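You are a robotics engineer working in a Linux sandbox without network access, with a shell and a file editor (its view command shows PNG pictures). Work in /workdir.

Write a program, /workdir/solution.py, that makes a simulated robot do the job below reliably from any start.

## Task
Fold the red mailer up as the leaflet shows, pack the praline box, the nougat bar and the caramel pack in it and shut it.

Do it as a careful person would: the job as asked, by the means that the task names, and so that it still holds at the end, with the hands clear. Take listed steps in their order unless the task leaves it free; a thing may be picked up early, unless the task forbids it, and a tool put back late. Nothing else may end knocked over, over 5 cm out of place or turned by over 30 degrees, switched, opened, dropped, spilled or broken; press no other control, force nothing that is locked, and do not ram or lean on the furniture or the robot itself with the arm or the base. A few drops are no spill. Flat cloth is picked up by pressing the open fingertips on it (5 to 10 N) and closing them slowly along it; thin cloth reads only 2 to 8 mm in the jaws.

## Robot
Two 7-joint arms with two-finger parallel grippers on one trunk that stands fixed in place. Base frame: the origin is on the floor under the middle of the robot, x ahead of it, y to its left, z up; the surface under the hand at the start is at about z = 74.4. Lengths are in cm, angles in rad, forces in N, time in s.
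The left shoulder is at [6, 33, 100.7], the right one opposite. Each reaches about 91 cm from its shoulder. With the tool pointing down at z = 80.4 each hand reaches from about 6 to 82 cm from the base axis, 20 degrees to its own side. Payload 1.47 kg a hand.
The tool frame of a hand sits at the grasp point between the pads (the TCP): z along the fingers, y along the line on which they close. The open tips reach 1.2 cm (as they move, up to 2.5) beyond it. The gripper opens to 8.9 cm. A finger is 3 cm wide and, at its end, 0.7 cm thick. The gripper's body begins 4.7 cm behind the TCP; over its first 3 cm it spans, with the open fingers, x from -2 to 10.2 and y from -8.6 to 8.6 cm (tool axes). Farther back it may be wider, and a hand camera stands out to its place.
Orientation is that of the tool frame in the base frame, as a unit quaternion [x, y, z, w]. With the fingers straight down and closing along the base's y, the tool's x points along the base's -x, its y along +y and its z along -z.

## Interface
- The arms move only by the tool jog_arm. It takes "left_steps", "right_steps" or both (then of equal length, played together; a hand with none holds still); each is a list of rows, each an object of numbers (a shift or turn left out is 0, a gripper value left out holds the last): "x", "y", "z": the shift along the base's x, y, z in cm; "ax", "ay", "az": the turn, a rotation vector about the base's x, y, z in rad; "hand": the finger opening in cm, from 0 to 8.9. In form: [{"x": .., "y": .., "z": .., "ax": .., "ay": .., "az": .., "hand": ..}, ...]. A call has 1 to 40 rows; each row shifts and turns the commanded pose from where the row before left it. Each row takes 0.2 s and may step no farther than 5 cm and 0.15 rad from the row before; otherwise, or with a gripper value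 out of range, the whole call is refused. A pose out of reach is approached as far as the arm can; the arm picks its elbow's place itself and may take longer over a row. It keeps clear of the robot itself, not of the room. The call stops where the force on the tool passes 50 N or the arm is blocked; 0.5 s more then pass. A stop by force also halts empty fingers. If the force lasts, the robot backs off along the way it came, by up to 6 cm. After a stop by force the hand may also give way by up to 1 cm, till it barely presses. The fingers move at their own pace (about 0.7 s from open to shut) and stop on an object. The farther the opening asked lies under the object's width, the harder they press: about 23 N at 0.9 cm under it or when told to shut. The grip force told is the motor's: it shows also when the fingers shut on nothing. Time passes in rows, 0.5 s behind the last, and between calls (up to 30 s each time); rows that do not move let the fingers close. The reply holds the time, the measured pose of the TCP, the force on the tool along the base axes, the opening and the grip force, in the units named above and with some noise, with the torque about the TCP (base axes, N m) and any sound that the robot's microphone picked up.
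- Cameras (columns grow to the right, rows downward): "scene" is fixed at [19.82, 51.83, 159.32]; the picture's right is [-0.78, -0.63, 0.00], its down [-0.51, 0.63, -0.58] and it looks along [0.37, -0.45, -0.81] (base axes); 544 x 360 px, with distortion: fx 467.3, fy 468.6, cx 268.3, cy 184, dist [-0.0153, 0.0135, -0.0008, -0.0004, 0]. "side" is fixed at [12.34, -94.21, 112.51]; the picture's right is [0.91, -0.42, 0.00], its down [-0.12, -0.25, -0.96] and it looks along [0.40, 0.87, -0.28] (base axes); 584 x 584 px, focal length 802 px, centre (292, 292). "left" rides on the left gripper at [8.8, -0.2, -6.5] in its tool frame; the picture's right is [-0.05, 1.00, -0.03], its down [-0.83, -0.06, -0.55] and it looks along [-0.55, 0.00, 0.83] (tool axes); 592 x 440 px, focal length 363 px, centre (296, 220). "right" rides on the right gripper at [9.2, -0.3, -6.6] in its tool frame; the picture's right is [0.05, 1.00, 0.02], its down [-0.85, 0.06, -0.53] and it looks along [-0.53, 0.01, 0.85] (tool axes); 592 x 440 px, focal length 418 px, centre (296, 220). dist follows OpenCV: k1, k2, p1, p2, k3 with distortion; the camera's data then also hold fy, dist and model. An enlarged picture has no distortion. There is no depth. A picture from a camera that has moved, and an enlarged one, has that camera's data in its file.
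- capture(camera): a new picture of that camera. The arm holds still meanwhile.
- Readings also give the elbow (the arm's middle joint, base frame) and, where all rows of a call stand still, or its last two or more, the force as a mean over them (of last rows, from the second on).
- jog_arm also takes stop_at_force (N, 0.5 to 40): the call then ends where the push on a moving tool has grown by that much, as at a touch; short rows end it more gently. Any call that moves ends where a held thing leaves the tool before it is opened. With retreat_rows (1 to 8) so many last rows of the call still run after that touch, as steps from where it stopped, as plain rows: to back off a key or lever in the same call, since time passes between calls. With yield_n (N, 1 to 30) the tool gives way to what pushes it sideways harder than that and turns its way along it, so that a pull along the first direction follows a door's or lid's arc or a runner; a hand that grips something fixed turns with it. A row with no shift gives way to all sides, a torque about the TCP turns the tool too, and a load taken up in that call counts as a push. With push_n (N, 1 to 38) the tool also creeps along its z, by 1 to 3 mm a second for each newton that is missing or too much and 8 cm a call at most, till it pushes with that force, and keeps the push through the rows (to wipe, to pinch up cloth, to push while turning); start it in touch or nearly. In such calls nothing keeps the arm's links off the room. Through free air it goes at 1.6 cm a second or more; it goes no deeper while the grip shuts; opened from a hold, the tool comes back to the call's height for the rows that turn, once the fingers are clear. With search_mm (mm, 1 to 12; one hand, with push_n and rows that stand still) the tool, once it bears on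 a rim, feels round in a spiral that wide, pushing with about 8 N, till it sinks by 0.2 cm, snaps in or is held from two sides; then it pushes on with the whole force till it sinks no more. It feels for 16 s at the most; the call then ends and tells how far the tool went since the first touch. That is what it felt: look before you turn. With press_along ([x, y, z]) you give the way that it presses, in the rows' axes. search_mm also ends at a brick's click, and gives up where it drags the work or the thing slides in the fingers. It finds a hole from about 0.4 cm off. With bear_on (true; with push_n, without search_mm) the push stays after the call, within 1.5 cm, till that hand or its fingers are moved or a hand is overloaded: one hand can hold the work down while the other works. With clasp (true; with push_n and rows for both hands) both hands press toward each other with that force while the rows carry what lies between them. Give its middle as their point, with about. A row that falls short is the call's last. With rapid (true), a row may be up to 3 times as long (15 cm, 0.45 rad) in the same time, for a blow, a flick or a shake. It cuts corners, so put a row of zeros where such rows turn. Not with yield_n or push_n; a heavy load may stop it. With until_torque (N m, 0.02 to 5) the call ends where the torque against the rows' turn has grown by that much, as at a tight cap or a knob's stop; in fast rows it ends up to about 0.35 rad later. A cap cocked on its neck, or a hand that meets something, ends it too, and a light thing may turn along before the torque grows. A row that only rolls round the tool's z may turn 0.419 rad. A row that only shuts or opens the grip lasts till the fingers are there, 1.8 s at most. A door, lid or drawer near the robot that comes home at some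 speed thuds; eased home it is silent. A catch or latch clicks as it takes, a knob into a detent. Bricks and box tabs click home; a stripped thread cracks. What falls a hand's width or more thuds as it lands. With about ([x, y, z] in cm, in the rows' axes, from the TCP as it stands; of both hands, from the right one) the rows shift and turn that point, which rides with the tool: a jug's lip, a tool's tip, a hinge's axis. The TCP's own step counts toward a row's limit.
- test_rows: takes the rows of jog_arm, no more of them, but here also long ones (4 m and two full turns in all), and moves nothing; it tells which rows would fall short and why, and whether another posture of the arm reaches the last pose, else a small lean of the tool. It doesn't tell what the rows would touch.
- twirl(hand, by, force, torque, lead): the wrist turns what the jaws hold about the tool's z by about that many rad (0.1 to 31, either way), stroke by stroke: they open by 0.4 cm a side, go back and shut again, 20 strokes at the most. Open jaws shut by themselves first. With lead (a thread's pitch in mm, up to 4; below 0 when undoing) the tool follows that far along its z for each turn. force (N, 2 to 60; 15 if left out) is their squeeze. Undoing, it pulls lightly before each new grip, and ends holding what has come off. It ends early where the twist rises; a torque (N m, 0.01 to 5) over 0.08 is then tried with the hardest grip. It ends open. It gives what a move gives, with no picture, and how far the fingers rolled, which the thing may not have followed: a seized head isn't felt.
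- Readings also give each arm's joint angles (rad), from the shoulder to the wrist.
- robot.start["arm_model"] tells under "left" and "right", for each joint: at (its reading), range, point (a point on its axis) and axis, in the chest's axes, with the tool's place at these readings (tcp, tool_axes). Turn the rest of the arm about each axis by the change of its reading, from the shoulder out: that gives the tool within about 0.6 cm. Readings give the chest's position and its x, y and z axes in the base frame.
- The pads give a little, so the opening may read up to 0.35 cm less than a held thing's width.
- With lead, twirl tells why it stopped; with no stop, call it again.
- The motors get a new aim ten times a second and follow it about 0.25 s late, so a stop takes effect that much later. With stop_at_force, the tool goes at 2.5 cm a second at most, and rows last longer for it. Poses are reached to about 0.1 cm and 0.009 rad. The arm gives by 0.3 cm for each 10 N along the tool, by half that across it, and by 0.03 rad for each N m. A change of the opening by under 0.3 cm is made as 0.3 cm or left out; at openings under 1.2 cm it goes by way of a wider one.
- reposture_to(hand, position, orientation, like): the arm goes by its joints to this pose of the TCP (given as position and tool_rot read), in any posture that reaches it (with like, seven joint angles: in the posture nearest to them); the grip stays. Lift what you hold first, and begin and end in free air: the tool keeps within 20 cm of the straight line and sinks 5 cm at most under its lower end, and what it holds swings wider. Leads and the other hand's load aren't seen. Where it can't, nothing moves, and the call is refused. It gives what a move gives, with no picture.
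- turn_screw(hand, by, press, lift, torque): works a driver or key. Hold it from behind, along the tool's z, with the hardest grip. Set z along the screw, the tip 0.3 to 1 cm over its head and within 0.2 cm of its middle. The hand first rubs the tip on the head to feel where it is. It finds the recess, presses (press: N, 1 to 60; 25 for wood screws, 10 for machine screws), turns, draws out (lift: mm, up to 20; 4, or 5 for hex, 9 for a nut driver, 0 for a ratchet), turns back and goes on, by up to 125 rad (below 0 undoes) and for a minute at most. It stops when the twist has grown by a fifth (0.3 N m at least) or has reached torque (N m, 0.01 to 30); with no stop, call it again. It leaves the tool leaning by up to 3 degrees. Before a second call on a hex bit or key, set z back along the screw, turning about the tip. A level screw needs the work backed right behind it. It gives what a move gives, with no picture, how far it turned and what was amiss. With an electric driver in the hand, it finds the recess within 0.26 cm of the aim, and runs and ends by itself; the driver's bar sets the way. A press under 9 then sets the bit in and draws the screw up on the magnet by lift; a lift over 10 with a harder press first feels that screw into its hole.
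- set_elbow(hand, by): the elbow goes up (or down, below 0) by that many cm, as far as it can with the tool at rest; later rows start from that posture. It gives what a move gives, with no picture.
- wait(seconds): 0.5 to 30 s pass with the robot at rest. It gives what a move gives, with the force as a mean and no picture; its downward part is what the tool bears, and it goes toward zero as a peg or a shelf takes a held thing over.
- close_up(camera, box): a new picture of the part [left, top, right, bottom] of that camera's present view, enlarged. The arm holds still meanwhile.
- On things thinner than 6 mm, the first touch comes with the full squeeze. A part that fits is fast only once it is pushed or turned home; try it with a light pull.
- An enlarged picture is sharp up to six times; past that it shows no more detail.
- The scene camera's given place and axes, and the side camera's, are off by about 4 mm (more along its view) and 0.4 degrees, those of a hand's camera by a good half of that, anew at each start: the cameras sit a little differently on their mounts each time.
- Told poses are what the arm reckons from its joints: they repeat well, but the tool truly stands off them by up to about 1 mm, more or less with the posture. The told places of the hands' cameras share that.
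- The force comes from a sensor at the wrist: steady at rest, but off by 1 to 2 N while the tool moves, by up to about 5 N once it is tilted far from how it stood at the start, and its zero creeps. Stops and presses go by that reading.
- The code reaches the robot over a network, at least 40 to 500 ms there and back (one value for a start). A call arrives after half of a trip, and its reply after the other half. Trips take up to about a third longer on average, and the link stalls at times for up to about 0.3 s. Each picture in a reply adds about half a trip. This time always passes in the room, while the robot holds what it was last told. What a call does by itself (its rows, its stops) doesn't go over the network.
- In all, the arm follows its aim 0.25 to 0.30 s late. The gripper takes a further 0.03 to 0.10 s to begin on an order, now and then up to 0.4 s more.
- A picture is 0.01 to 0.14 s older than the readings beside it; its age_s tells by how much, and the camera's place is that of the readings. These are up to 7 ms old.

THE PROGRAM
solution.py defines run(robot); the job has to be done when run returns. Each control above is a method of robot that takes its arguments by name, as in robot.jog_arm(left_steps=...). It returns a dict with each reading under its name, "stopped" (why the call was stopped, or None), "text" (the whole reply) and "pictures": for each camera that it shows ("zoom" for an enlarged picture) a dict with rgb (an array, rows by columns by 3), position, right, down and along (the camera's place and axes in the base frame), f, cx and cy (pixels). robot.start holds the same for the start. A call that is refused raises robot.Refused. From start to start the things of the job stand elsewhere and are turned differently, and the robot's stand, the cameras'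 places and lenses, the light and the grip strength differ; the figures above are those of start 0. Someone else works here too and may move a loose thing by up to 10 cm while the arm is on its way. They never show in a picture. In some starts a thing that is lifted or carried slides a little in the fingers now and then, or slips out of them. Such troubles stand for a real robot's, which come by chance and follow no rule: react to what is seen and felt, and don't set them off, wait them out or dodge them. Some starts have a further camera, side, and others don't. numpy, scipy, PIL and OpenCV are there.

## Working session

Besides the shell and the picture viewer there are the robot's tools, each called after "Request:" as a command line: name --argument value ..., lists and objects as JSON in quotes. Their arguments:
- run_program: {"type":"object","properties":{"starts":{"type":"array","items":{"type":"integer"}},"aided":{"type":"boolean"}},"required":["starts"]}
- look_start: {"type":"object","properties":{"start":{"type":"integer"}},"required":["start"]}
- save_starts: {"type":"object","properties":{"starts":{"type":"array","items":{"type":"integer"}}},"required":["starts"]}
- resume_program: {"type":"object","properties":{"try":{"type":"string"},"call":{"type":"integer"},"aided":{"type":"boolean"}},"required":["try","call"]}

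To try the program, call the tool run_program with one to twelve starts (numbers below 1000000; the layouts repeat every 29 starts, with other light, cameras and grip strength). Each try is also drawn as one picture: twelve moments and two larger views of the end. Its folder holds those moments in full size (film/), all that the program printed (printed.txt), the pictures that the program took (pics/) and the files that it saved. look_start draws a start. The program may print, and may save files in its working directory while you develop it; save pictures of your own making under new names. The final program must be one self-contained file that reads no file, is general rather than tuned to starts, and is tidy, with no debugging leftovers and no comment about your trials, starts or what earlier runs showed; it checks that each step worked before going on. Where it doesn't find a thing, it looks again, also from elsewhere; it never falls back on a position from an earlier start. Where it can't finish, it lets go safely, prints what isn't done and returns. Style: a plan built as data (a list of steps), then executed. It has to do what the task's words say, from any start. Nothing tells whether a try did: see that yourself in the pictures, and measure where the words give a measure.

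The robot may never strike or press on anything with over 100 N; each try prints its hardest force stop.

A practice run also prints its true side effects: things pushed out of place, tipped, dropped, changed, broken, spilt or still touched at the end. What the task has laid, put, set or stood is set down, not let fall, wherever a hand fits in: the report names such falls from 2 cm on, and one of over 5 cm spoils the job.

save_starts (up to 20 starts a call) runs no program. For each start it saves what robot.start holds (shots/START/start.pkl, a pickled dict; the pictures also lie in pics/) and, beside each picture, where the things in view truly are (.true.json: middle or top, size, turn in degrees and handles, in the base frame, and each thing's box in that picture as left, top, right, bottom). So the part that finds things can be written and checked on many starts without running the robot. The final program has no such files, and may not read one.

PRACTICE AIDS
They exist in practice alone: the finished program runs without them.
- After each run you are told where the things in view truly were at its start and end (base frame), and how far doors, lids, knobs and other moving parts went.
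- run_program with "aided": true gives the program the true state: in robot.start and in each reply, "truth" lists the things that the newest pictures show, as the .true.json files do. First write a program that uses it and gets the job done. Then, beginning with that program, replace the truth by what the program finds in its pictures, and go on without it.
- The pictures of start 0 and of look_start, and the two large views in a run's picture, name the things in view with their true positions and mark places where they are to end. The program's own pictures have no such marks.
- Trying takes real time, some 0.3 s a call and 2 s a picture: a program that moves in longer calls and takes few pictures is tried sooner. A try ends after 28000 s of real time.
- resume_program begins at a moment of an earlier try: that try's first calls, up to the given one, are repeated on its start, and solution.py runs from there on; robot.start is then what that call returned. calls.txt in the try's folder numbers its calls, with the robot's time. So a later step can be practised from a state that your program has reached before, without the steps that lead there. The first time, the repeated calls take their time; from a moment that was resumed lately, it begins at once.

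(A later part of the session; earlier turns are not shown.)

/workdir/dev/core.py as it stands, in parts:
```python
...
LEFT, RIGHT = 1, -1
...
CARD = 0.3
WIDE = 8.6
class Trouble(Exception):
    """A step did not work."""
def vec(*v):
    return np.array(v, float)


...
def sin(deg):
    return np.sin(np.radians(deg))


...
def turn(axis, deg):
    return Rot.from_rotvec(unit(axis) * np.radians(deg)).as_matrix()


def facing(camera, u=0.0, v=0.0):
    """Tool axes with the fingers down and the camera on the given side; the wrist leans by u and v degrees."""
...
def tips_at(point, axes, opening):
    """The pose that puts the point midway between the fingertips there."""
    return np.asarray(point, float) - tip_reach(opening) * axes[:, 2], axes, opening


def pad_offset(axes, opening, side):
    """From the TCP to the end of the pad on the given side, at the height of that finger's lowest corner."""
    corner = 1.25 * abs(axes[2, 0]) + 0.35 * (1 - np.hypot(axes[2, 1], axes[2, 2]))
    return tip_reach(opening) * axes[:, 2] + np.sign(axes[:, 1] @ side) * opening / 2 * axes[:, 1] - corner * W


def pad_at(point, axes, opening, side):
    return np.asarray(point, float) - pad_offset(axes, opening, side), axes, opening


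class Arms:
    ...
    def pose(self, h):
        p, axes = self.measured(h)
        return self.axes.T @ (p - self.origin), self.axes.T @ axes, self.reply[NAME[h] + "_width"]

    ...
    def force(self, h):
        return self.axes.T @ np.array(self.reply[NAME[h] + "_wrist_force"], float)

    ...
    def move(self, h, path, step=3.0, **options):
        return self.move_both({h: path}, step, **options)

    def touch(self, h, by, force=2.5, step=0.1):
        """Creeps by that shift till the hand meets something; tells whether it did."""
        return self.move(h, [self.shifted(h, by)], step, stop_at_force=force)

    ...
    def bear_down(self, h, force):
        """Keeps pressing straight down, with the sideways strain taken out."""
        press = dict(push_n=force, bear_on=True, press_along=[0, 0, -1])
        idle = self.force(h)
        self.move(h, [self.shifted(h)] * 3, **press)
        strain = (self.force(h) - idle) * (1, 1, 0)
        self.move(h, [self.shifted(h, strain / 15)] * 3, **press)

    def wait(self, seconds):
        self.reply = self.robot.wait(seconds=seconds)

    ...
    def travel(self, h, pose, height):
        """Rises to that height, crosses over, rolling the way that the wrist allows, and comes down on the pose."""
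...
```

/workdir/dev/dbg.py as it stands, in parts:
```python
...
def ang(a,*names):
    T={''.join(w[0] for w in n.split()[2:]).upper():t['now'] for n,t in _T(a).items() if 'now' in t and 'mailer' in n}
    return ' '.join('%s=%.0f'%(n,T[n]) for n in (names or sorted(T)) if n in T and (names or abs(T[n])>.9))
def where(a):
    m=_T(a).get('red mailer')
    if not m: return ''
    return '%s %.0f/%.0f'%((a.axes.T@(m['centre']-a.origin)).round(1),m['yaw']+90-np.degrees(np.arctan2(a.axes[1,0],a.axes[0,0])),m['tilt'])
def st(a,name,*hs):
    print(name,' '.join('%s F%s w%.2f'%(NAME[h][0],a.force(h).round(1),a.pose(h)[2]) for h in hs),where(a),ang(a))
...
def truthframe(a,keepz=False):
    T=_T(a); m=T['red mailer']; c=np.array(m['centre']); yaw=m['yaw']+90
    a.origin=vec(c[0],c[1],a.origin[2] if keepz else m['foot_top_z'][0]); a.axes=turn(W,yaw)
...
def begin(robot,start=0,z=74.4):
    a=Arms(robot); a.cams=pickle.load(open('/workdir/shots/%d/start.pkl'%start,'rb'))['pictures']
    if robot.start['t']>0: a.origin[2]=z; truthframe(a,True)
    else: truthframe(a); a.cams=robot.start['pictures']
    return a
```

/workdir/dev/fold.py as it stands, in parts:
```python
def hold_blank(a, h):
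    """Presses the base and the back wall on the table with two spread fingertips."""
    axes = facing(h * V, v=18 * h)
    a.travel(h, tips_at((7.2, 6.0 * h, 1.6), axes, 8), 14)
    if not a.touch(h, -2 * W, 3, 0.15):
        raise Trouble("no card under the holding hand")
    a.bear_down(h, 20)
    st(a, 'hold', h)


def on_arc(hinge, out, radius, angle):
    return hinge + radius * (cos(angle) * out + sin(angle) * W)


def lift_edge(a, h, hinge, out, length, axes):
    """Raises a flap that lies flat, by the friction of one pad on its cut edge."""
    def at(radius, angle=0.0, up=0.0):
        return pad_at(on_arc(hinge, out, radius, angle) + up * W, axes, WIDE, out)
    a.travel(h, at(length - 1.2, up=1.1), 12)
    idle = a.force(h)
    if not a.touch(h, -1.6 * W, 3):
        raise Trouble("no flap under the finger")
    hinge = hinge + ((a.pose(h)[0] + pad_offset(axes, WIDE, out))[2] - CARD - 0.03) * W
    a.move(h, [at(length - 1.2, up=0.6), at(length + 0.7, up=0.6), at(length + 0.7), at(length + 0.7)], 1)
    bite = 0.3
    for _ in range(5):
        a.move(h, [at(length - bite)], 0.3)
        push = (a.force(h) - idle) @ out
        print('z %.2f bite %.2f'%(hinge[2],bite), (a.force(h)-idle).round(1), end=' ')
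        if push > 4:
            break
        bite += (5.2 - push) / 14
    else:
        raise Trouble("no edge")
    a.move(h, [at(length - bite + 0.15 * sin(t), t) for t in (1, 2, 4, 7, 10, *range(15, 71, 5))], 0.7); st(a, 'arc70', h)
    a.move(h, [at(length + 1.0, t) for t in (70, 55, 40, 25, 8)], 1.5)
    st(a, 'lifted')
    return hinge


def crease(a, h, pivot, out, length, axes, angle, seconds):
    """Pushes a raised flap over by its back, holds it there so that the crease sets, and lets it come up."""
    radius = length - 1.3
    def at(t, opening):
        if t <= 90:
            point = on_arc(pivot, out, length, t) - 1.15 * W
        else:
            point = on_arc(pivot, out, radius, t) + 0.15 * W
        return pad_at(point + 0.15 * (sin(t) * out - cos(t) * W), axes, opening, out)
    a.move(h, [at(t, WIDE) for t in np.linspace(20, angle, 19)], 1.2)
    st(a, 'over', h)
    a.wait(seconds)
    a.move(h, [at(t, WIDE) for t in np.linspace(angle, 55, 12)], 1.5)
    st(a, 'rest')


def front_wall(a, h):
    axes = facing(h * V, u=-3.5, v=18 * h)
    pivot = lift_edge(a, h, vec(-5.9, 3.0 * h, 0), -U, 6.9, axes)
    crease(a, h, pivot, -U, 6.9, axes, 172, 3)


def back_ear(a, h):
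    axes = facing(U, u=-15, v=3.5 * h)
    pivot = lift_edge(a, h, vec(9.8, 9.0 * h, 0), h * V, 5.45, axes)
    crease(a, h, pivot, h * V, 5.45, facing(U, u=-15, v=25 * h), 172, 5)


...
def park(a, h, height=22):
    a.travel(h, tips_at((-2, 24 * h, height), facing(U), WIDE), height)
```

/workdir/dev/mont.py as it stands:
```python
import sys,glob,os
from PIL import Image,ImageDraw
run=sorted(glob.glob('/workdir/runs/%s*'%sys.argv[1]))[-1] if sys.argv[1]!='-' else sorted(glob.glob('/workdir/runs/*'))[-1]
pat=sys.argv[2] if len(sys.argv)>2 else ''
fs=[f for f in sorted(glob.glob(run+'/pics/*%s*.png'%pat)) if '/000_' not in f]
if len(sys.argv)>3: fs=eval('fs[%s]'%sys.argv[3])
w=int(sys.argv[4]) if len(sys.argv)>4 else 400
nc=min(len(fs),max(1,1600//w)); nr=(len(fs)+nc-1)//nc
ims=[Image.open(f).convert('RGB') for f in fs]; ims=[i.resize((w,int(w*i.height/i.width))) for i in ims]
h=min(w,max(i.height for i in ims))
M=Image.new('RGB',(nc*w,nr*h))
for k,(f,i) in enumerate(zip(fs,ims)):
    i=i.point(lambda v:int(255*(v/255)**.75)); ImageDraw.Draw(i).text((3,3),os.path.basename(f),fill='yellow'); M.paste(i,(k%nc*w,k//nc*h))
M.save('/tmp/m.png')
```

Request:
resume_program --try "016_start0" --call 43 --aided true

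```text
start 0: the program ran to its end; ended at 113 s after 3 calls; force stops 0; side effects: packing bench is still touched; sweets box is still touched; sweets box back is still touched; sweets box left side is still touched; picture: runs/019_start0/film.png
truly, at the start (base frame, cm): red mailer middle [42.8, 3.3, 74.5], turned -87.0 degrees; praline box middle [51.5, -40.5, 75.2], turned -27.0 degrees; red mailer inside top [43.2, 3.3, 74.7], turned -87.0 degrees; nougat bar middle [48.7, -27.8, 75.1], turned -26.0 degrees; caramel pack middle [35.9, -27.1, 75.2], turned 119.0 degrees; red mailer front wall middle [33.5, 2.8, 74.5], turned to 0.0 degrees (shut 90.0, open 0.0); red mailer left front ear middle [32.9, 14.4, 74.5], turned to -0.0 degrees (shut 90.0, open 0.0); red mailer left outer wall middle [42.1, 16.1, 74.5], turned to -0.0 degrees (shut 90.0, open 0.0); red mailer back wall middle [52.1, 3.8, 74.5], turned to -0.0 degrees (shut 90.0, open 0.0); red mailer right front ear middle [34.2, -8.8, 74.5], turned to -0.0 degrees (shut 90.0, open 0.0); red mailer right outer wall middle [43.5, -9.5, 74.5], turned to -0.0 degrees (shut 90.0, open 0.0); red mailer left wall top middle [41.9, 19.9, 74.5], turned to 0.0 degrees (shut 90.0, open 0.0); red mailer left back ear middle [51.4, 15.4, 74.5], turned to 0.0 degrees (shut 90.0, open 0.0); red mailer right wall top middle [43.7, -13.3, 74.5], turned to 0.0 degrees (shut 90.0, open 0.0); red mailer right back ear middle [52.6, -7.8, 74.5], turned to 0.0 degrees (shut 90.0, open 0.0); red mailer left inner wall middle [41.7, 23.6, 74.5], turned to 0.0 degrees (shut 90.0, open 0.0)
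truly, at the end (base frame, cm): red mailer middle [42.9, 3.3, 74.5], turned -87.0 degrees; praline box middle [51.5, -40.5, 75.2], turned -27.0 degrees; red mailer inside top [43.3, 3.4, 74.7], turned -87.0 degrees; nougat bar middle [48.7, -27.8, 75.1], turned -26.0 degrees; caramel pack middle [35.9, -27.1, 75.2], turned 119.0 degrees; red mailer left inner wall middle [42.0, 23.6, 74.5], turned to 0.0 degrees (shut 90.0, open 0.0); red mailer left wall top middle [42.1, 19.9, 74.5], turned to 0.0 degrees (shut 90.0, open 0.0); red mailer right back ear middle [52.7, -7.9, 74.5], turned to 0.0 degrees (shut 90.0, open 0.0); red mailer back wall middle [52.3, 3.8, 74.5], turned to -0.0 degrees (shut 90.0, open 0.0); red mailer left outer wall middle [42.3, 16.1, 74.5], turned to -0.0 degrees (shut 90.0, open 0.0); red mailer right outer wall middle [43.5, -9.5, 74.5], turned to 0.0 degrees (shut 90.0, open 0.0); red mailer right lid wing middle [62.0, -6.6, 74.5], turned to 0.0 degrees (shut 90.0, open 0.0); red mailer right wall top middle [43.7, -13.2, 74.5], turned to -0.0 degrees (shut 90.0, open 0.0); red mailer left front ear middle [33.2, 14.5, 74.5], turned to -0.0 degrees (shut 90.0, open 0.0); red mailer lid middle [61.4, 4.2, 74.5], turned to 0.0 degrees (shut 90.0, open 0.0); red mailer left back ear middle [51.7, 12.2, 77.1], turned to 101.7 degrees (shut 90.0, open 0.0)
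truly, parts that move: red mailer front wall turns from 90 (shut) to 0 (open) degrees: 0 at the start, 0 to 0.2 on the way, 0.2 at the end; red mailer left front ear turns from 90 (shut) to 0 (open) degrees: -0 at the start, -0 to -0 on the way, -0 at the end; red mailer left outer wall turns from 90 (shut) to 0 (open) degrees: -0 at the start, -0 to -0 on the way, -0 at the end; red mailer back wall turns from 90 (shut) to 0 (open) degrees: -0 at the start, -0 to -0 on the way, -0 at the end; red mailer right front ear turns from 90 (shut) to 0 (open) degrees: -0 at the start, -0 to -0 on the way, -0 at the end; red mailer right outer wall turns from 90 (shut) to 0 (open) degrees: -0 at the start, -0 to -0 on the way, 0 at the end; red mailer left wall top turns from 90 (shut) to 0 (open) degrees: 0 at the start, 0 to 0 on the way, 0 at the end; red mailer left back ear turns from 90 (shut) to 0 (open) degrees: 0 at the start, 0 to 172 on the way, 101.7 at the end
t: 111.8
left_position: [42.19, 23.26, 75.96]
left_tool_rot: [0.991, 0.035, 0.126, 0.014]
left_wrist_force: [-12.8, 11.2, 31.2]
left_ft_torque: [1.16, 0.64, 0.18]
left_width: 9.0
left_finger_force: 8.2
left_joint angles: [-2.164, -0.136, 2.531, 2.784, 0.291, 0.005, 0.161]
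left_elbow: [13.09, 27.81, 129.1]
right_position: [50.26, -2.64, 76.38]
right_tool_rot: [0.717, -0.679, -0.111, -0.111]
right_wrist_force: [-1.7, -0.2, 18.8]
right_still pressing with: 20
right_ft_torque: [-0.16, 0.24, -0.05]
right_width: 8.44
right_finger_force: 10.0
right_joint angles: [-0.26, 0.667, 0.785, 2.107, -0.375, 0.438, 2.229]
right_elbow: [27.3, -34.83, 121.39]
left joints allow a turn about the tool's z of: [3.84, -3.665]
chest position: [-0.1, 0.01, 100.71]
chest axes: [[1.0, 0.0, 0.001], [0.0, 1.0, 0.0], [-0.001, 0.0, 1.0]]
[ 0.61 24.22 -0.2 ] [[ 0.97  0.01  0.25]
 [ 0.02 -1.   -0.03]
 [ 0.25  0.04 -0.97]]
```

```bash
cd /workdir && python3 dev/mont.py - '' : 400
```

```text
(no output)
```

View /tmp/m.png

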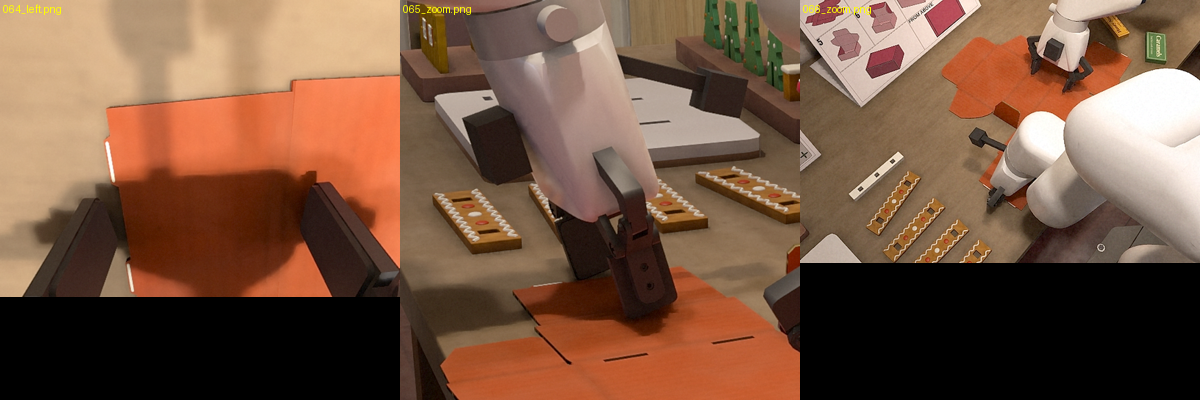

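```bash
cd /workdir && python3 - <<'E'
s=open('dev/fold.py').read()
i=s.index('def lift_edge'); j=s.index('def crease')
s=s[:i]+'''def lift_edge(a, h, hinge, out, length, axes, push=5):
    """Raises a flap that lies flat, by the friction of one pad on its cut edge."""
    def at(radius, angle=0.0, up=0.0):
        return pad_at(on_arc(hinge, out, radius, angle) + up * W, axes, WIDE, out)
    a.travel(h, at(length - 1.2, up=0.9), 12)
    idle = a.force(h)
    if not a.touch(h, -1.4 * W, 3, 0.07):
        raise Trouble("no flap under the finger")
    top = (a.pose(h)[0] + pad_offset(axes, WIDE, out))[2] + (a.force(h) - idle)[2] / 23
    hinge = hinge + (top - CARD) * W
    a.move(h, [at(length - 1.2, up=0.6), at(length + 0.6, up=0.6), at(length + 0.6), at(length + 0.6)], 1)
    f0 = (a.force(h) - idle)[2]
    hinge = hinge + max(0, f0 - 0.4) / 23 * W
    bite = 0.2
    for _ in range(5):
        a.move(h, [at(length - bite)], 0.3)
        felt = (a.force(h) - idle) @ out
        if felt > push - 0.7:
            break
        bite += (push + 0.3 - felt) / 14
    else:
        raise Trouble("no edge")
    print('z %.2f f0 %.1f bite %.2f'%(hinge[2],f0,bite), (a.force(h)-idle).round(1), end=' ')
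    a.move(h, [at(length - bite + 0.3 * bite * sin(t), t) for t in (0.5, 1, 2, 4, 7, 10, *range(15, 71, 5))], 0.7); st(a, 'arc70', h)
    a.move(h, [at(length + 1.0, t) for t in (70, 55, 40, 25, 8)], 1.5)
    st(a, 'lifted')
    return hinge


'''+s[j:]
s=s.replace('a.bear_down(h, 20)','a.bear_down(h, 28)')
s=s.replace('''facing(h * V, u=-3.5, v=18 * h)
    pivot = lift_edge(a, h, vec(-5.9, 3.0 * h, 0), -U, 6.9, axes)
    crease(a, h, pivot, -U, 6.9, axes, 172, 3)''','''facing(h * V, u=-6, v=15 * h)
    pivot = lift_edge(a, h, vec(-5.9, 3.0 * h, 0), -U, 6.9, axes, 8)
    crease(a, h, pivot, -U, 6.9, axes, 172, 3)''')
s=s.replace('facing(U, u=-15, v=3.5 * h)','facing(U, u=0, v=6 * h)').replace('u=-15','u=0')
open('dev/fold.py','w').write(s)
E
cat > dev/e3.py <<'E'
def run(robot):
    a=begin(robot)
    try:
        park(a,LEFT); hold_blank(a,RIGHT)
        front_wall(a,LEFT)
        back_ear(a,LEFT)
    except Trouble as e: print('TROUBLE',e); st(a,'',LEFT,RIGHT)
E
dev/mk e3.py
```

```text
(no output)
```

Request:
run_program --starts '[0,3,6,11]' --aided true

```text
start 0: the program ran to its end; ended at 81 s after 26 calls; force stops 0; side effects: sweets box is still touched; sweets box back is still touched; picture: runs/020_start0/film.png
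truly, at the start (base frame, cm): red mailer middle [42.8, 3.3, 74.5], turned -87.0 degrees; praline box middle [51.5, -40.5, 75.2], turned -27.0 degrees; red mailer inside top [43.2, 3.3, 74.7], turned -87.0 degrees; nougat bar middle [48.7, -27.8, 75.1], turned -26.0 degrees; caramel pack middle [35.9, -27.1, 75.2], turned 119.0 degrees; red mailer front wall middle [33.5, 2.8, 74.5], turned to 0.0 degrees (shut 90.0, open 0.0); red mailer left front ear middle [32.9, 14.4, 74.5], turned to -0.0 degrees (shut 90.0, open 0.0); red mailer left outer wall middle [42.1, 16.1, 74.5], turned to -0.0 degrees (shut 90.0, open 0.0); red mailer back wall middle [52.1, 3.8, 74.5], turned to -0.0 degrees (shut 90.0, open 0.0); red mailer right front ear middle [34.2, -8.8, 74.5], turned to -0.0 degrees (shut 90.0, open 0.0); red mailer right outer wall middle [43.5, -9.5, 74.5], turned to -0.0 degrees (shut 90.0, open 0.0); red mailer left wall top middle [41.9, 19.9, 74.5], turned to 0.0 degrees (shut 90.0, open 0.0); red mailer left back ear middle [51.4, 15.4, 74.5], turned to 0.0 degrees (shut 90.0, open 0.0); red mailer right wall top middle [43.7, -13.3, 74.5], turned to 0.0 degrees (shut 90.0, open 0.0); red mailer right back ear middle [52.6, -7.8, 74.5], turned to 0.0 degrees (shut 90.0, open 0.0); red mailer left inner wall middle [41.7, 23.6, 74.5], turned to 0.0 degrees (shut 90.0, open 0.0)
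truly, at the end (base frame, cm): red mailer middle [42.9, 3.3, 74.5], turned -87.0 degrees; praline box middle [51.5, -40.5, 75.2], turned -27.0 degrees; red mailer inside top [43.3, 3.4, 74.7], turned -87.0 degrees; nougat bar middle [48.7, -27.8, 75.1], turned -26.0 degrees; caramel pack middle [35.9, -27.1, 75.2], turned 119.0 degrees; red mailer left back ear middle [51.7, 12.2, 77.1], turned to 101.8 degrees (shut 90.0, open 0.0); red mailer right back ear middle [52.7, -7.9, 74.5], turned to 0.0 degrees (shut 90.0, open 0.0); red mailer back wall middle [52.3, 3.8, 74.5], turned to -0.0 degrees (shut 90.0, open 0.0); red mailer right outer wall middle [43.5, -9.4, 74.5], turned to 0.0 degrees (shut 90.0, open 0.0); red mailer left lid wing middle [61.0, 15.0, 74.5], turned to 0.0 degrees (shut 90.0, open 0.0); red mailer left outer wall middle [42.3, 16.1, 74.5], turned to -0.0 degrees (shut 90.0, open 0.0); red mailer right lid wing middle [61.9, -6.6, 74.5], turned to 0.0 degrees (shut 90.0, open 0.0); red mailer right wall top middle [43.7, -13.2, 74.5], turned to -0.0 degrees (shut 90.0, open 0.0); red mailer lid middle [61.4, 4.2, 74.5], turned to 0.0 degrees (shut 90.0, open 0.0); red mailer left wall top middle [42.2, 19.9, 74.5], turned to -0.0 degrees (shut 90.0, open 0.0); red mailer right inner wall middle [43.8, -16.9, 74.5], turned to -0.0 degrees (shut 90.0, open 0.0)
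truly, parts that move: red mailer front wall turns from 90 (shut) to 0 (open) degrees: 0 at the start, 0 to 0.2 on the way, 0 at the end; red mailer left front ear turns from 90 (shut) to 0 (open) degrees: -0 at the start, -0 to -0 on the way, -0 at the end; red mailer left outer wall turns from 90 (shut) to 0 (open) degrees: -0 at the start, -0 to -0 on the way, -0 at the end; red mailer back wall turns from 90 (shut) to 0 (open) degrees: -0 at the start, -0 to -0 on the way, -0 at the end; red mailer right front ear turns from 90 (shut) to 0 (open) degrees: -0 at the start, -0 to -0 on the way, 0 at the end; red mailer right outer wall turns from 90 (shut) to 0 (open) degrees: -0 at the start, -0 to -0 on the way, 0 at the end; red mailer left wall top turns from 90 (shut) to 0 (open) degrees: 0 at the start, 0 to 0 on the way, -0 at the end; red mailer left back ear turns from 90 (shut) to 0 (open) degrees: 0 at the start, 0 to 172 on the way, 101.8 at the end
hold r F[-3.   0.2 27. ] w8.72 [0.  0.  0.1] -0/0 
z 0.13 f0 -0.3 bite 0.64 [-7.8  1.5  1.5] arc70 l F[-0.9  0.2  0.5] w8.60 [0.1 0.1 0.1] -0/0 
lifted  [0.1 0.1 0.1] -0/0 
over l F[-0.9 -0.2  0.7] w8.60 [0.1 0.1 0.1] -0/0 
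rest  [0.1 0.1 0.1] -0/0 
z 0.08 f0 0.3 bite 0.45 [-0.6  5.2  0.2] arc70 l F[-2.4  2.9  3.7] w8.72 [0.1 0.1 0.1] -0/0 LBE=68
lifted  [ 0.1 -0.   0.1] -0/0 LBE=32
over l F[-0.8  0.   2.2] w8.60 [ 0.1 -0.   0.1] -0/0 LBE=172
rest  [ 0.1 -0.   0.1] -0/0 LBE=102

start 3: the program ran to its end; ended at 91 s after 27 calls; force stops 0; side effects: sweets box is still touched; sweets box back is still touched; picture: runs/020_start3/film.png
truly, at the start (base frame, cm): red mailer middle [49.6, 13.0, 73.8], turned -78.0 degrees; praline box middle [60.7, -12.6, 74.5], turned -121.0 degrees; red mailer inside top [50.0, 13.0, 74.0], turned -78.0 degrees; nougat bar middle [59.7, -27.4, 74.5], turned 31.0 degrees; caramel pack middle [37.2, -17.5, 74.4], turned 102.0 degrees; red mailer front wall middle [40.5, 11.0, 73.8], turned to 0.0 degrees (shut 90.0, open 0.0); red mailer left front ear middle [38.1, 22.3, 73.8], turned to -0.0 degrees (shut 90.0, open 0.0); red mailer right front ear middle [43.1, -0.4, 73.8], turned to -0.0 degrees (shut 90.0, open 0.0); red mailer left outer wall middle [46.9, 25.5, 73.8], turned to -0.0 degrees (shut 90.0, open 0.0); red mailer right outer wall middle [52.4, 0.5, 73.8], turned to -0.0 degrees (shut 90.0, open 0.0); red mailer back wall middle [58.8, 15.0, 73.8], turned to -0.0 degrees (shut 90.0, open 0.0); red mailer left wall top middle [46.0, 29.2, 73.8], turned to -0.0 degrees (shut 90.0, open 0.0); red mailer right wall top middle [53.2, -3.2, 73.8], turned to 0.0 degrees (shut 90.0, open 0.0); red mailer left back ear middle [56.1, 26.3, 73.8], turned to 0.0 degrees (shut 90.0, open 0.0); red mailer right back ear middle [61.1, 3.6, 73.8], turned to 0.0 degrees (shut 90.0, open 0.0); red mailer left inner wall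 middle [45.2, 32.8, 73.8], turned to -0.0 degrees (shut 90.0, open 0.0)
truly, at the end (base frame, cm): red mailer middle [49.8, 13.1, 73.8], turned -78.0 degrees; praline box middle [60.7, -12.6, 74.5], turned -121.0 degrees; red mailer inside top [50.2, 13.2, 74.0], turned -78.0 degrees; nougat bar middle [59.7, -27.4, 74.5], turned 31.0 degrees; caramel pack middle [37.2, -17.5, 74.4], turned 102.0 degrees; red mailer left back ear middle [57.1, 23.2, 76.4], turned to 101.7 degrees (shut 90.0, open 0.0); red mailer right back ear middle [61.2, 3.6, 73.8], turned to 0.0 degrees (shut 90.0, open 0.0); red mailer back wall middle [59.0, 15.0, 73.8], turned to -0.0 degrees (shut 90.0, open 0.0); red mailer right outer wall middle [52.4, 0.5, 73.8], turned to 0.0 degrees (shut 90.0, open 0.0); red mailer left lid wing middle [65.7, 27.4, 73.8], turned to 0.0 degrees (shut 90.0, open 0.0); red mailer left outer wall middle [47.2, 25.6, 73.8], turned to -0.0 degrees (shut 90.0, open 0.0); red mailer right wall top middle [53.2, -3.2, 73.8], turned to -0.0 degrees (shut 90.0, open 0.0); red mailer right lid wing middle [70.2, 6.3, 73.8], turned to 0.0 degrees (shut 90.0, open 0.0); red mailer lid middle [67.9, 16.9, 73.8], turned to 0.0 degrees (shut 90.0, open 0.0); red mailer left wall top middle [46.4, 29.3, 73.8], turned to 0.0 degrees (shut 90.0, open 0.0); red mailer right inner wall middle [54.0, -6.8, 73.8], turned to -0.0 degrees (shut 90.0, open 0.0)
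truly, parts that move: red mailer front wall turns from 90 (shut) to 0 (open) degrees: 0 at the start, 0 to 0 on the way, 0 at the end; red mailer left front ear turns from 90 (shut) to 0 (open) degrees: -0 at the start, -0 to -0 on the way, 0 at the end; red mailer right front ear turns from 90 (shut) to 0 (open) degrees: -0 at the start, -0 to -0 on the way, 0 at the end; red mailer left outer wall turns from 90 (shut) to 0 (open) degrees: -0 at the start, -0 to -0 on the way, -0 at the end; red mailer right outer wall turns from 90 (shut) to 0 (open) degrees: -0 at the start, -0 to -0 on the way, 0 at the end; red mailer back wall turns from 90 (shut) to 0 (open) degrees: -0 at the start, -0 to -0 on the way, -0 at the end; red mailer left wall top turns from 90 (shut) to 0 (open) degrees: -0 at the start, -0 to -0 on the way, 0 at the end; red mailer right wall top turns from 90 (shut) to 0 (open) degrees: 0 at the start, 0 to 0 on the way, -0 at the end
hold r F[-4.  -1.1 25.8] w8.44 [0.  0.  0.1] 0/0 
z 0.14 f0 1.5 bite 0.69 [-7.9  1.   1.9] arc70 l F[-0.2 -0.1  0.3] w8.60 [0.2 0.1 0.1] 0/0 
lifted  [0.2 0.1 0.1] 0/0 
over l F[-0.2 -0.1  0.2] w8.60 [0.2 0.1 0.1] 0/0 
rest  [0.2 0.1 0.1] 0/0 
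z 0.04 f0 0.9 bite 0.37 [-0.3  5.1  0. ] arc70 l F[-1.8  2.9  4.2] w8.68 [0.2 0.1 0.1] 0/0 LBE=69
lifted  [0.2 0.1 0.1] 0/0 LBE=32
over l F[-0.1  0.4  1.2] w8.60 [0.2 0.1 0.1] 0/0 LBE=172
rest  [0.2 0.1 0.1] 0/0 LBE=102

start 6: the program ran to its end; ended at 82 s after 27 calls; force stops 0; side effects: sweets box is still touched; sweets box back is still touched; picture: runs/020_start6/film.png
truly, at the start (base frame, cm): red mailer middle [44.1, 17.1, 74.1], turned -90.0 degrees; praline box middle [58.4, -10.4, 74.9], turned -49.0 degrees; red mailer inside top [44.5, 17.1, 74.3], turned -90.0 degrees; nougat bar middle [51.7, -18.9, 74.7], turned 2.0 degrees; caramel pack middle [35.3, -3.4, 74.9], turned -73.0 degrees; red mailer right inner wall middle [44.1, -3.3, 74.1], turned to 0.0 degrees (shut 90.0, open 0.0); red mailer right wall top middle [44.1, 0.5, 74.1], turned to 0.0 degrees (shut 90.0, open 0.0); red mailer front wall middle [34.8, 17.1, 74.1], turned to 0.0 degrees (shut 90.0, open 0.0); red mailer right outer wall middle [44.1, 4.3, 74.1], turned to -0.0 degrees (shut 90.0, open 0.0); red mailer back wall middle [53.5, 17.1, 74.1], turned to -0.0 degrees (shut 90.0, open 0.0); red mailer left outer wall middle [44.1, 29.9, 74.1], turned to -0.0 degrees (shut 90.0, open 0.0); red mailer right front ear middle [34.9, 5.4, 74.1], turned to -0.0 degrees (shut 90.0, open 0.0); red mailer left front ear middle [34.9, 28.7, 74.1], turned to -0.0 degrees (shut 90.0, open 0.0); red mailer right back ear middle [53.4, 5.4, 74.1], turned to 0.0 degrees (shut 90.0, open 0.0); red mailer left back ear middle [53.4, 28.7, 74.1], turned to 0.0 degrees (shut 90.0, open 0.0); red mailer left wall top middle [44.1, 33.6, 74.1], turned to 0.0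 degrees (shut 90.0, open 0.0)
truly, at the end (base frame, cm): red mailer middle [44.4, 17.1, 74.1], turned -91.0 degrees; praline box middle [58.4, -10.4, 74.9], turned -49.0 degrees; red mailer inside top [44.8, 17.1, 74.3], turned -91.0 degrees; nougat bar middle [51.7, -18.9, 74.7], turned 2.0 degrees; caramel pack middle [35.3, -3.4, 74.9], turned -73.0 degrees; red mailer left back ear middle [53.7, 25.5, 76.7], turned to 101.4 degrees (shut 90.0, open 0.0); red mailer right back ear middle [53.4, 5.4, 74.1], turned to 0.0 degrees (shut 90.0, open 0.0); red mailer back wall middle [53.7, 17.0, 74.1], turned to -0.0 degrees (shut 90.0, open 0.0); red mailer right outer wall middle [44.2, 4.3, 74.1], turned to 0.0 degrees (shut 90.0, open 0.0); red mailer left lid wing middle [63.0, 27.7, 74.1], turned to 0.0 degrees (shut 90.0, open 0.0); red mailer left outer wall middle [44.5, 29.9, 74.1], turned to -0.0 degrees (shut 90.0, open 0.0); red mailer right lid wing middle [62.8, 6.2, 74.1], turned to 0.0 degrees (shut 90.0, open 0.0); red mailer right wall top middle [44.2, 0.5, 74.1], turned to -0.0 degrees (shut 90.0, open 0.0); red mailer lid middle [62.9, 16.9, 74.1], turned to 0.0 degrees (shut 90.0, open 0.0); red mailer left wall top middle [44.5, 33.7, 74.1], turned to -0.0 degrees (shut 90.0, open 0.0); red mailer right inner wall middle [44.1, -3.2, 74.1], turned to -0.0 degrees (shut 90.0, open 0.0)
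truly, parts that move: red mailer right inner wall turns from 90 (shut) to 0 (open) degrees: 0 at the start, 0 to 0 on the way, -0 at the end; red mailer right wall top turns from 90 (shut) to 0 (open) degrees: 0 at the start, 0 to 0 on the way, -0 at the end; red mailer front wall turns from 90 (shut) to 0 (open) degrees: 0 at the start, 0 to 0 on the way, -0 at the end; red mailer right outer wall turns from 90 (shut) to 0 (open) degrees: -0 at the start, -0 to -0 on the way, 0 at the end; red mailer back wall turns from 90 (shut) to 0 (open) degrees: -0 at the start, -0 to -0 on the way, -0 at the end; red mailer left outer wall turns from 90 (shut) to 0 (open) degrees: -0 at the start, -0 to -0 on the way, -0 at the end; red mailer right front ear turns from 90 (shut) to 0 (open) degrees: -0 at the start, -0 to -0 on the way, 0 at the end; red mailer left front ear turns from 90 (shut) to 0 (open) degrees: -0 at the start, -0 to -0 on the way, -0 at the end
hold r F[-4.  -1.1 25.9] w8.35 [0.1 0.  0.1] 0/0 
z 0.14 f0 0.8 bite 0.71 [-7.7  1.   3.1] arc70 l F[-0.1  0.2  0.4] w8.62 [0.2 0.  0.1] -1/0 
lifted  [0.2 0.  0.1] -1/0 
over l F[-0.3  0.1  0.4] w8.62 [0.3 0.  0.1] -1/0 
rest  [0.3 0.  0.1] -1/0 
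z 0.07 f0 0.2 bite 0.43 [-0.2  5.1 -0.1] arc70 l F[-2.2  3.3  4.7] w8.74 [0.3 0.  0.1] -1/0 LBE=68
lifted  [0.3 0.  0.1] -1/0 LBE=31
over l F[-2.   1.5  2.9] w8.66 [0.3 0.  0.1] -1/0 LBE=172
rest  [0.3 0.  0.1] -1/0 LBE=101

start 11: the program ran to its end; ended at 83 s after 27 calls; force stops 0; side effects: sweets box is still touched; sweets box back is still touched; picture: runs/020_start11/film.png
truly, at the start (base frame, cm): red mailer middle [47.9, 18.8, 74.5], turned -93.0 degrees; praline box middle [46.0, -26.8, 75.2], turned 165.0 degrees; red mailer inside top [48.3, 18.8, 74.6], turned -93.0 degrees; nougat bar middle [68.4, -2.7, 75.2], turned -82.0 degrees; caramel pack middle [55.5, -12.3, 75.1], turned -72.0 degrees; red mailer front wall middle [38.6, 19.4, 74.5], turned to 0.0 degrees (shut 90.0, open 0.0); red mailer left front ear middle [39.4, 31.0, 74.5], turned to -0.0 degrees (shut 90.0, open 0.0); red mailer left outer wall middle [48.7, 31.6, 74.5], turned to -0.0 degrees (shut 90.0, open 0.0); red mailer left wall top middle [48.9, 35.3, 74.5], turned to 0.0 degrees (shut 90.0, open 0.0); red mailer back wall middle [57.3, 18.2, 74.5], turned to -0.0 degrees (shut 90.0, open 0.0); red mailer left back ear middle [57.8, 29.8, 74.5], turned to 0.0 degrees (shut 90.0, open 0.0); red mailer left inner wall middle [49.2, 39.1, 74.5], turned to 0.0 degrees (shut 90.0, open 0.0); red mailer right front ear middle [38.0, 7.7, 74.5], turned to -0.0 degrees (shut 90.0, open 0.0); red mailer right outer wall middle [47.1, 6.0, 74.5], turned to -0.0 degrees (shut 90.0, open 0.0); red mailer right back ear middle [56.4, 6.6, 74.5], turned to 0.0 degrees (shut 90.0, open 0.0); red mailer right wall top middle [46.9, 2.2, 74.5], turned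 to 0.0 degrees (shut 90.0, open 0.0)
truly, at the end (base frame, cm): red mailer middle [48.2, 18.9, 74.5], turned -94.0 degrees; praline box middle [46.0, -26.8, 75.2], turned 165.0 degrees; red mailer inside top [48.6, 18.8, 74.7], turned -94.0 degrees; nougat bar middle [68.4, -2.7, 75.2], turned -82.0 degrees; caramel pack middle [55.5, -12.3, 75.1], turned -72.0 degrees; red mailer left back ear middle [57.9, 26.7, 77.1], turned to 101.5 degrees (shut 90.0, open 0.0); red mailer right back ear middle [56.5, 6.6, 74.5], turned to 0.0 degrees (shut 90.0, open 0.0); red mailer back wall middle [57.5, 18.2, 74.5], turned to -0.0 degrees (shut 90.0, open 0.0); red mailer right outer wall middle [47.3, 6.1, 74.5], turned to 0.0 degrees (shut 90.0, open 0.0); red mailer left lid wing middle [67.4, 28.3, 74.5], turned to 0.0 degrees (shut 90.0, open 0.0); red mailer left outer wall middle [49.0, 31.6, 74.5], turned to -0.0 degrees (shut 90.0, open 0.0); red mailer right lid wing middle [65.9, 6.8, 74.5], turned to 0.0 degrees (shut 90.0, open 0.0); red mailer right wall top middle [47.0, 2.3, 74.5], turned to -0.0 degrees (shut 90.0, open 0.0); red mailer lid middle [66.7, 17.6, 74.5], turned to 0.0 degrees (shut 90.0, open 0.0); red mailer left wall top middle [49.3, 35.4, 74.5], turned to -0.0 degrees (shut 90.0, open 0.0); red mailer right inner wall middle [46.7, -1.4, 74.5], turned to -0.0 degrees (shut 90.0, open 0.0)
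truly, parts that move: red mailer front wall turns from 90 (shut) to 0 (open) degrees: 0 at the start, 0 to 0 on the way, 0 at the end; red mailer left front ear turns from 90 (shut) to 0 (open) degrees: -0 at the start, -0 to -0 on the way, 0 at the end; red mailer left outer wall turns from 90 (shut) to 0 (open) degrees: -0 at the start, -0 to -0 on the way, -0 at the end; red mailer left wall top turns from 90 (shut) to 0 (open) degrees: 0 at the start, 0 to 0 on the way, -0 at the end; red mailer back wall turns from 90 (shut) to 0 (open) degrees: -0 at the start, -0 to -0 on the way, -0 at the end; red mailer left back ear turns from 90 (shut) to 0 (open) degrees: 0 at the start, 0 to 172 on the way, 101.5 at the end; red mailer left inner wall turns from 90 (shut) to 0 (open) degrees: 0 at the start, 0 to 0 on the way, -0 at the end; red mailer right front ear turns from 90 (shut) to 0 (open) degrees: -0 at the start, -0 to -0 on the way, 0 at the end
hold r F[-3.7 -1.9 26.8] w8.45 [0.1 0.  0.2] -1/0 
z 0.20 f0 0.2 bite 0.73 [-8.2  1.3  2.1] arc70 l F[ 0.5  0.5 -0.1] w8.61 [0.2 0.1 0.2] -1/0 
lifted  [0.2 0.1 0.2] -1/0 
over l F[0.4 0.  0.1] w8.61 [0.2 0.1 0.2] -1/0 
rest  [0.2 0.1 0.2] -1/0 
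z 0.15 f0 0.4 bite 0.39 [ 0.3  4.7 -0.1] arc70 l F[-3.   3.1  4.2] w8.71 [0.2 0.1 0.2] -1/0 LBE=68
lifted  [0.3 0.1 0.2] -1/0 LBE=31
over l F[0.4 0.6 1.6] w8.61 [0.3 0.1 0.2] -1/0 LBE=172
rest  [0.3 0.1 0.2] -1/0 LBE=102
```

```bash
cd /workdir && cat > dev/e4.py <<'E'
def trial(a,h,name,hinge,out,length,axes,want,down,g=WIDE,top=11):
    truthframe(a,True); a.axes=turn(W,0)
    def at(radius, angle=0.0, up=0.0):
        return pad_at(on_arc(hinge, out, radius, angle) + up * W, axes, g, out)
    a.travel(h, at(length + .5, up=0.6), 4)
    idle = a.force(h)
    a.touch(h, -1.0 * W, 3,.07)
    hinge = hinge + ((a.pose(h)[0] + pad_offset(axes, g, out))[2] + ((a.force(h)-idle)[2]-down)/23) * W
    a.move(h, [at(length + 0.5)], 1)
    f0=(a.force(h)-idle)[2]
    bite = 0.25
    for _ in range(5):
        a.move(h, [at(length - bite)], 0.3)
        push = (a.force(h) - idle) @ out
        if push > want-.7: break
        bite += (want+.3 - push) / 12
    F=a.force(h)-idle
    a.move(h, [at(length - bite, t) for t in (.5,1,2,4,7,top)], .4)
    G=a.force(h)-idle
    print('z%.2f f0 %.1f bite%.2f F%.1f %.1f -> F%.1f %.1f'%(hinge[2],f0,bite,F@out,F[2],G@out,G[2]),ang(a,name),where(a))
    a.move(h,[at(length+1,top)],1)
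def run(robot):
    a=begin(robot,6,73.95)
    h=LEFT
    ax=facing(U,v=0)
    for t in(75,45,20,0):
        a.travel(h,tips_at((9.5,5,4.5),ax,0),10)
        a.move(h,[tips_at(on_arc(vec(9.5,9,.15),V,4.5,k)+vec(0,-.7*sin(k),.17),ax,0) for k in np.linspace(100,t,8)],1)
        st(a,'back',h); a.wait(3)
        a.move(h,[tips_at(on_arc(vec(9.5,9,.15),V,4.5,k)+vec(0,-.7*sin(k),.17),ax,0) for k in np.linspace(t,120,8)],1)
        st(a,'rest',h)
    a.travel(h,tips_at((-9,6,6),facing(V),WIDE),12)
    for v,lu,lv,want,down in[(6,5,0,7,2),(6,5,0,7,0),(6,5,0,5,2),(6,3,0,7,2),(6,8,0,7,2),(6,5,8,7,2),(6,5,15,7,2),(6,5,15,7,0),(3.5,5,15,7,2),(6,5,0,10,2),(6,5,25,7,2)]:
        print(v,lu,lv,want,down,end=': ')
        trial(a,h,'FW',vec(-5.9,v,0),-U,6.9,facing(V,u=-lu,v=lv),want,down)
E
dev/mk e4.py
```

```text
(no output)
```

Request:
resume_program --try "020_start6" --call 27 --aided true

```text
start 6: the program ran to its end; ended at 244 s after 96 calls; force stops 0; side effects: sweets box is still touched; sweets box back is still touched; picture: runs/021_start6/film.png
truly, at the start (base frame, cm): red mailer middle [44.1, 17.1, 74.1], turned -90.0 degrees; praline box middle [58.4, -10.4, 74.9], turned -49.0 degrees; red mailer inside top [44.5, 17.1, 74.3], turned -90.0 degrees; nougat bar middle [51.7, -18.9, 74.7], turned 2.0 degrees; caramel pack middle [35.3, -3.4, 74.9], turned -73.0 degrees; red mailer right inner wall middle [44.1, -3.3, 74.1], turned to 0.0 degrees (shut 90.0, open 0.0); red mailer right wall top middle [44.1, 0.5, 74.1], turned to 0.0 degrees (shut 90.0, open 0.0); red mailer front wall middle [34.8, 17.1, 74.1], turned to 0.0 degrees (shut 90.0, open 0.0); red mailer right outer wall middle [44.1, 4.3, 74.1], turned to -0.0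 degrees (shut 90.0, open 0.0); red mailer back wall middle [53.5, 17.1, 74.1], turned to -0.0 degrees (shut 90.0, open 0.0); red mailer left outer wall middle [44.1, 29.9, 74.1], turned to -0.0 degrees (shut 90.0, open 0.0); red mailer right front ear middle [34.9, 5.4, 74.1], turned to -0.0 degrees (shut 90.0, open 0.0); red mailer left front ear middle [34.9, 28.7, 74.1], turned to -0.0 degrees (shut 90.0, open 0.0); red mailer right back ear middle [53.4, 5.4, 74.1], turned to 0.0 degrees (shut 90.0, open 0.0); red mailer left back ear middle [53.4, 28.7, 74.1], turned to 0.0 degrees (shut 90.0, open 0.0); red mailer left wall top middle [44.1, 33.6, 74.1], turned to 0.0 degrees (shut 90.0, open 0.0)
truly, at the end (base frame, cm): red mailer middle [45.0, 17.4, 74.1], turned -93.0 degrees; praline box middle [58.4, -10.4, 74.9], turned -49.0 degrees; red mailer inside top [45.4, 17.4, 74.3], turned -93.0 degrees; nougat bar middle [51.7, -18.9, 74.7], turned 2.0 degrees; caramel pack middle [35.1, -3.4, 74.9], turned -75.0 degrees; red mailer right back ear middle [53.5, 5.2, 74.1], turned to 0.0 degrees (shut 90.0, open 0.0); red mailer left front ear middle [36.5, 29.5, 74.1], turned to -0.0 degrees (shut 90.0, open 0.0); red mailer back wall middle [54.4, 16.9, 74.1], turned to -0.0 degrees (shut 90.0, open 0.0); red mailer front wall middle [35.7, 17.9, 74.1], turned to 0.0 degrees (shut 90.0, open 0.0); red mailer right outer wall middle [44.3, 4.6, 74.1], turned to 0.0 degrees (shut 90.0, open 0.0); red mailer left outer wall middle [45.7, 30.2, 74.1], turned to -0.0 degrees (shut 90.0, open 0.0); red mailer right wall top middle [44.1, 0.8, 74.1], turned to -0.0 degrees (shut 90.0, open 0.0); red mailer right lid wing middle [62.9, 5.6, 74.1], turned to 0.1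 degrees (shut 90.0, open 0.0); red mailer lid middle [63.5, 16.3, 74.1], turned to 0.0 degrees (shut 90.0, open 0.0); red mailer left wall top middle [45.9, 33.9, 74.1], turned to -0.0 degrees (shut 90.0, open 0.0); red mailer right inner wall middle [43.9, -2.9, 74.1], turned to -0.0 degrees (shut 90.0, open 0.0)
truly, parts that move: red mailer right inner wall turns from 90 (shut) to 0 (open) degrees: 0 at the start, 0 to 0 on the way, -0 at the end; red mailer right wall top turns from 90 (shut) to 0 (open) degrees: 0 at the start, 0 to 0 on the way, -0 at the end; red mailer front wall turns from 90 (shut) to 0 (open) degrees: 0 at the start, 0 to 9.3 on the way, 0 at the end; red mailer right outer wall turns from 90 (shut) to 0 (open) degrees: -0 at the start, -0 to -0 on the way, 0 at the end; red mailer back wall turns from 90 (shut) to 0 (open) degrees: -0 at the start, -0 to -0 on the way, -0 at the end; red mailer left outer wall turns from 90 (shut) to 0 (open) degrees: -0 at the start, -0 to -0 on the way, -0 at the end; red mailer right front ear turns from 90 (shut) to 0 (open) degrees: -0 at the start, -0 to -0 on the way, 0 at the end; red mailer left front ear turns from 90 (shut) to 0 (open) degrees: -0 at the start, -0 to -0 on the way, -0 at the end
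back l F[0.7 0.2 1.8] w0.00 [0.  0.  0.1] 0/0 LBE=75
rest l F[-2.4 -2.3  5.8] w0.00 [0.  0.  0.1] 0/0 LBE=113
back l F[ 0.1 -0.5  0.1] w0.00 [0.  0.  0.1] 0/0 LBE=45
rest l F[ 0.1 -0.2  0. ] w0.00 [0.  0.  0.1] 0/0 LBE=72
back l F[ 0.2 -0.4 -0.2] w0.00 [0.  0.  0.1] 0/0 LBE=19
rest l F[ 0.4 -0.1 -0.4] w0.00 [0.  0.  0.1] 0/0 LBE=46
back l F[0.2 0.  0.2] w0.00 [0.  0.  0.1] 0/0 
rest l F[-0.   0.1 -0.4] w0.00 [0.  0.  0.1] 0/0 LBE=27
6 5 0 7 2: z0.06 f0 2.2 bite0.52 F7.6 5.0 -> F5.3 -1.1 FW=8 [0.1 0.1 0.1] -1/0
6 5 0 7 0: z0.14 f0 -0.3 bite0.59 F6.4 0.9 -> F5.4 -1.9 FW=9 [0.  0.  0.1] -1/0
6 5 0 5 2: z0.04 f0 3.1 bite0.43 F5.0 3.1 -> F0.2 0.2 FW=0 [0.1 0.  0.1] -1/0
6 3 0 7 2: z0.04 f0 1.5 bite0.66 F8.0 3.4 -> F5.9 -1.6 FW=9 [0.  0.1 0.1] -2/0
6 8 0 7 2: z0.05 f0 4.5 bite0.65 F6.7 8.5 -> F4.9 -1.5 FW=8 [0.1 0.  0.1] -2/0
6 5 8 7 2: z0.08 f0 2.2 bite0.70 F6.4 4.8 -> F5.3 -1.6 FW=8 [0.  0.  0.1] -2/0
6 5 15 7 2: z0.09 f0 5.1 bite0.79 F7.0 7.4 -> F5.8 -1.4 FW=7 [0.  0.  0.1] -2/0
6 5 15 7 0: z0.20 f0 -0.3 bite0.86 F7.2 4.0 -> F5.9 -1.6 FW=8 [0.1 0.  0.1] -3/0
3.5 5 15 7 2: z0.15 f0 0.9 bite0.75 F8.3 3.8 -> F6.4 -0.9 FW=8 [0.1 0.  0.1] -3/0
6 5 0 10 2: z0.07 f0 2.2 bite0.94 F10.2 4.5 -> F8.1 -1.0 FW=7 [0.1 0.1 0.1] -3/0
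6 5 25 7 2: z0.11 f0 2.4 bite0.83 F7.6 5.3 -> F6.1 -0.8 FW=8 [0.  0.  0.1] -3/0
```

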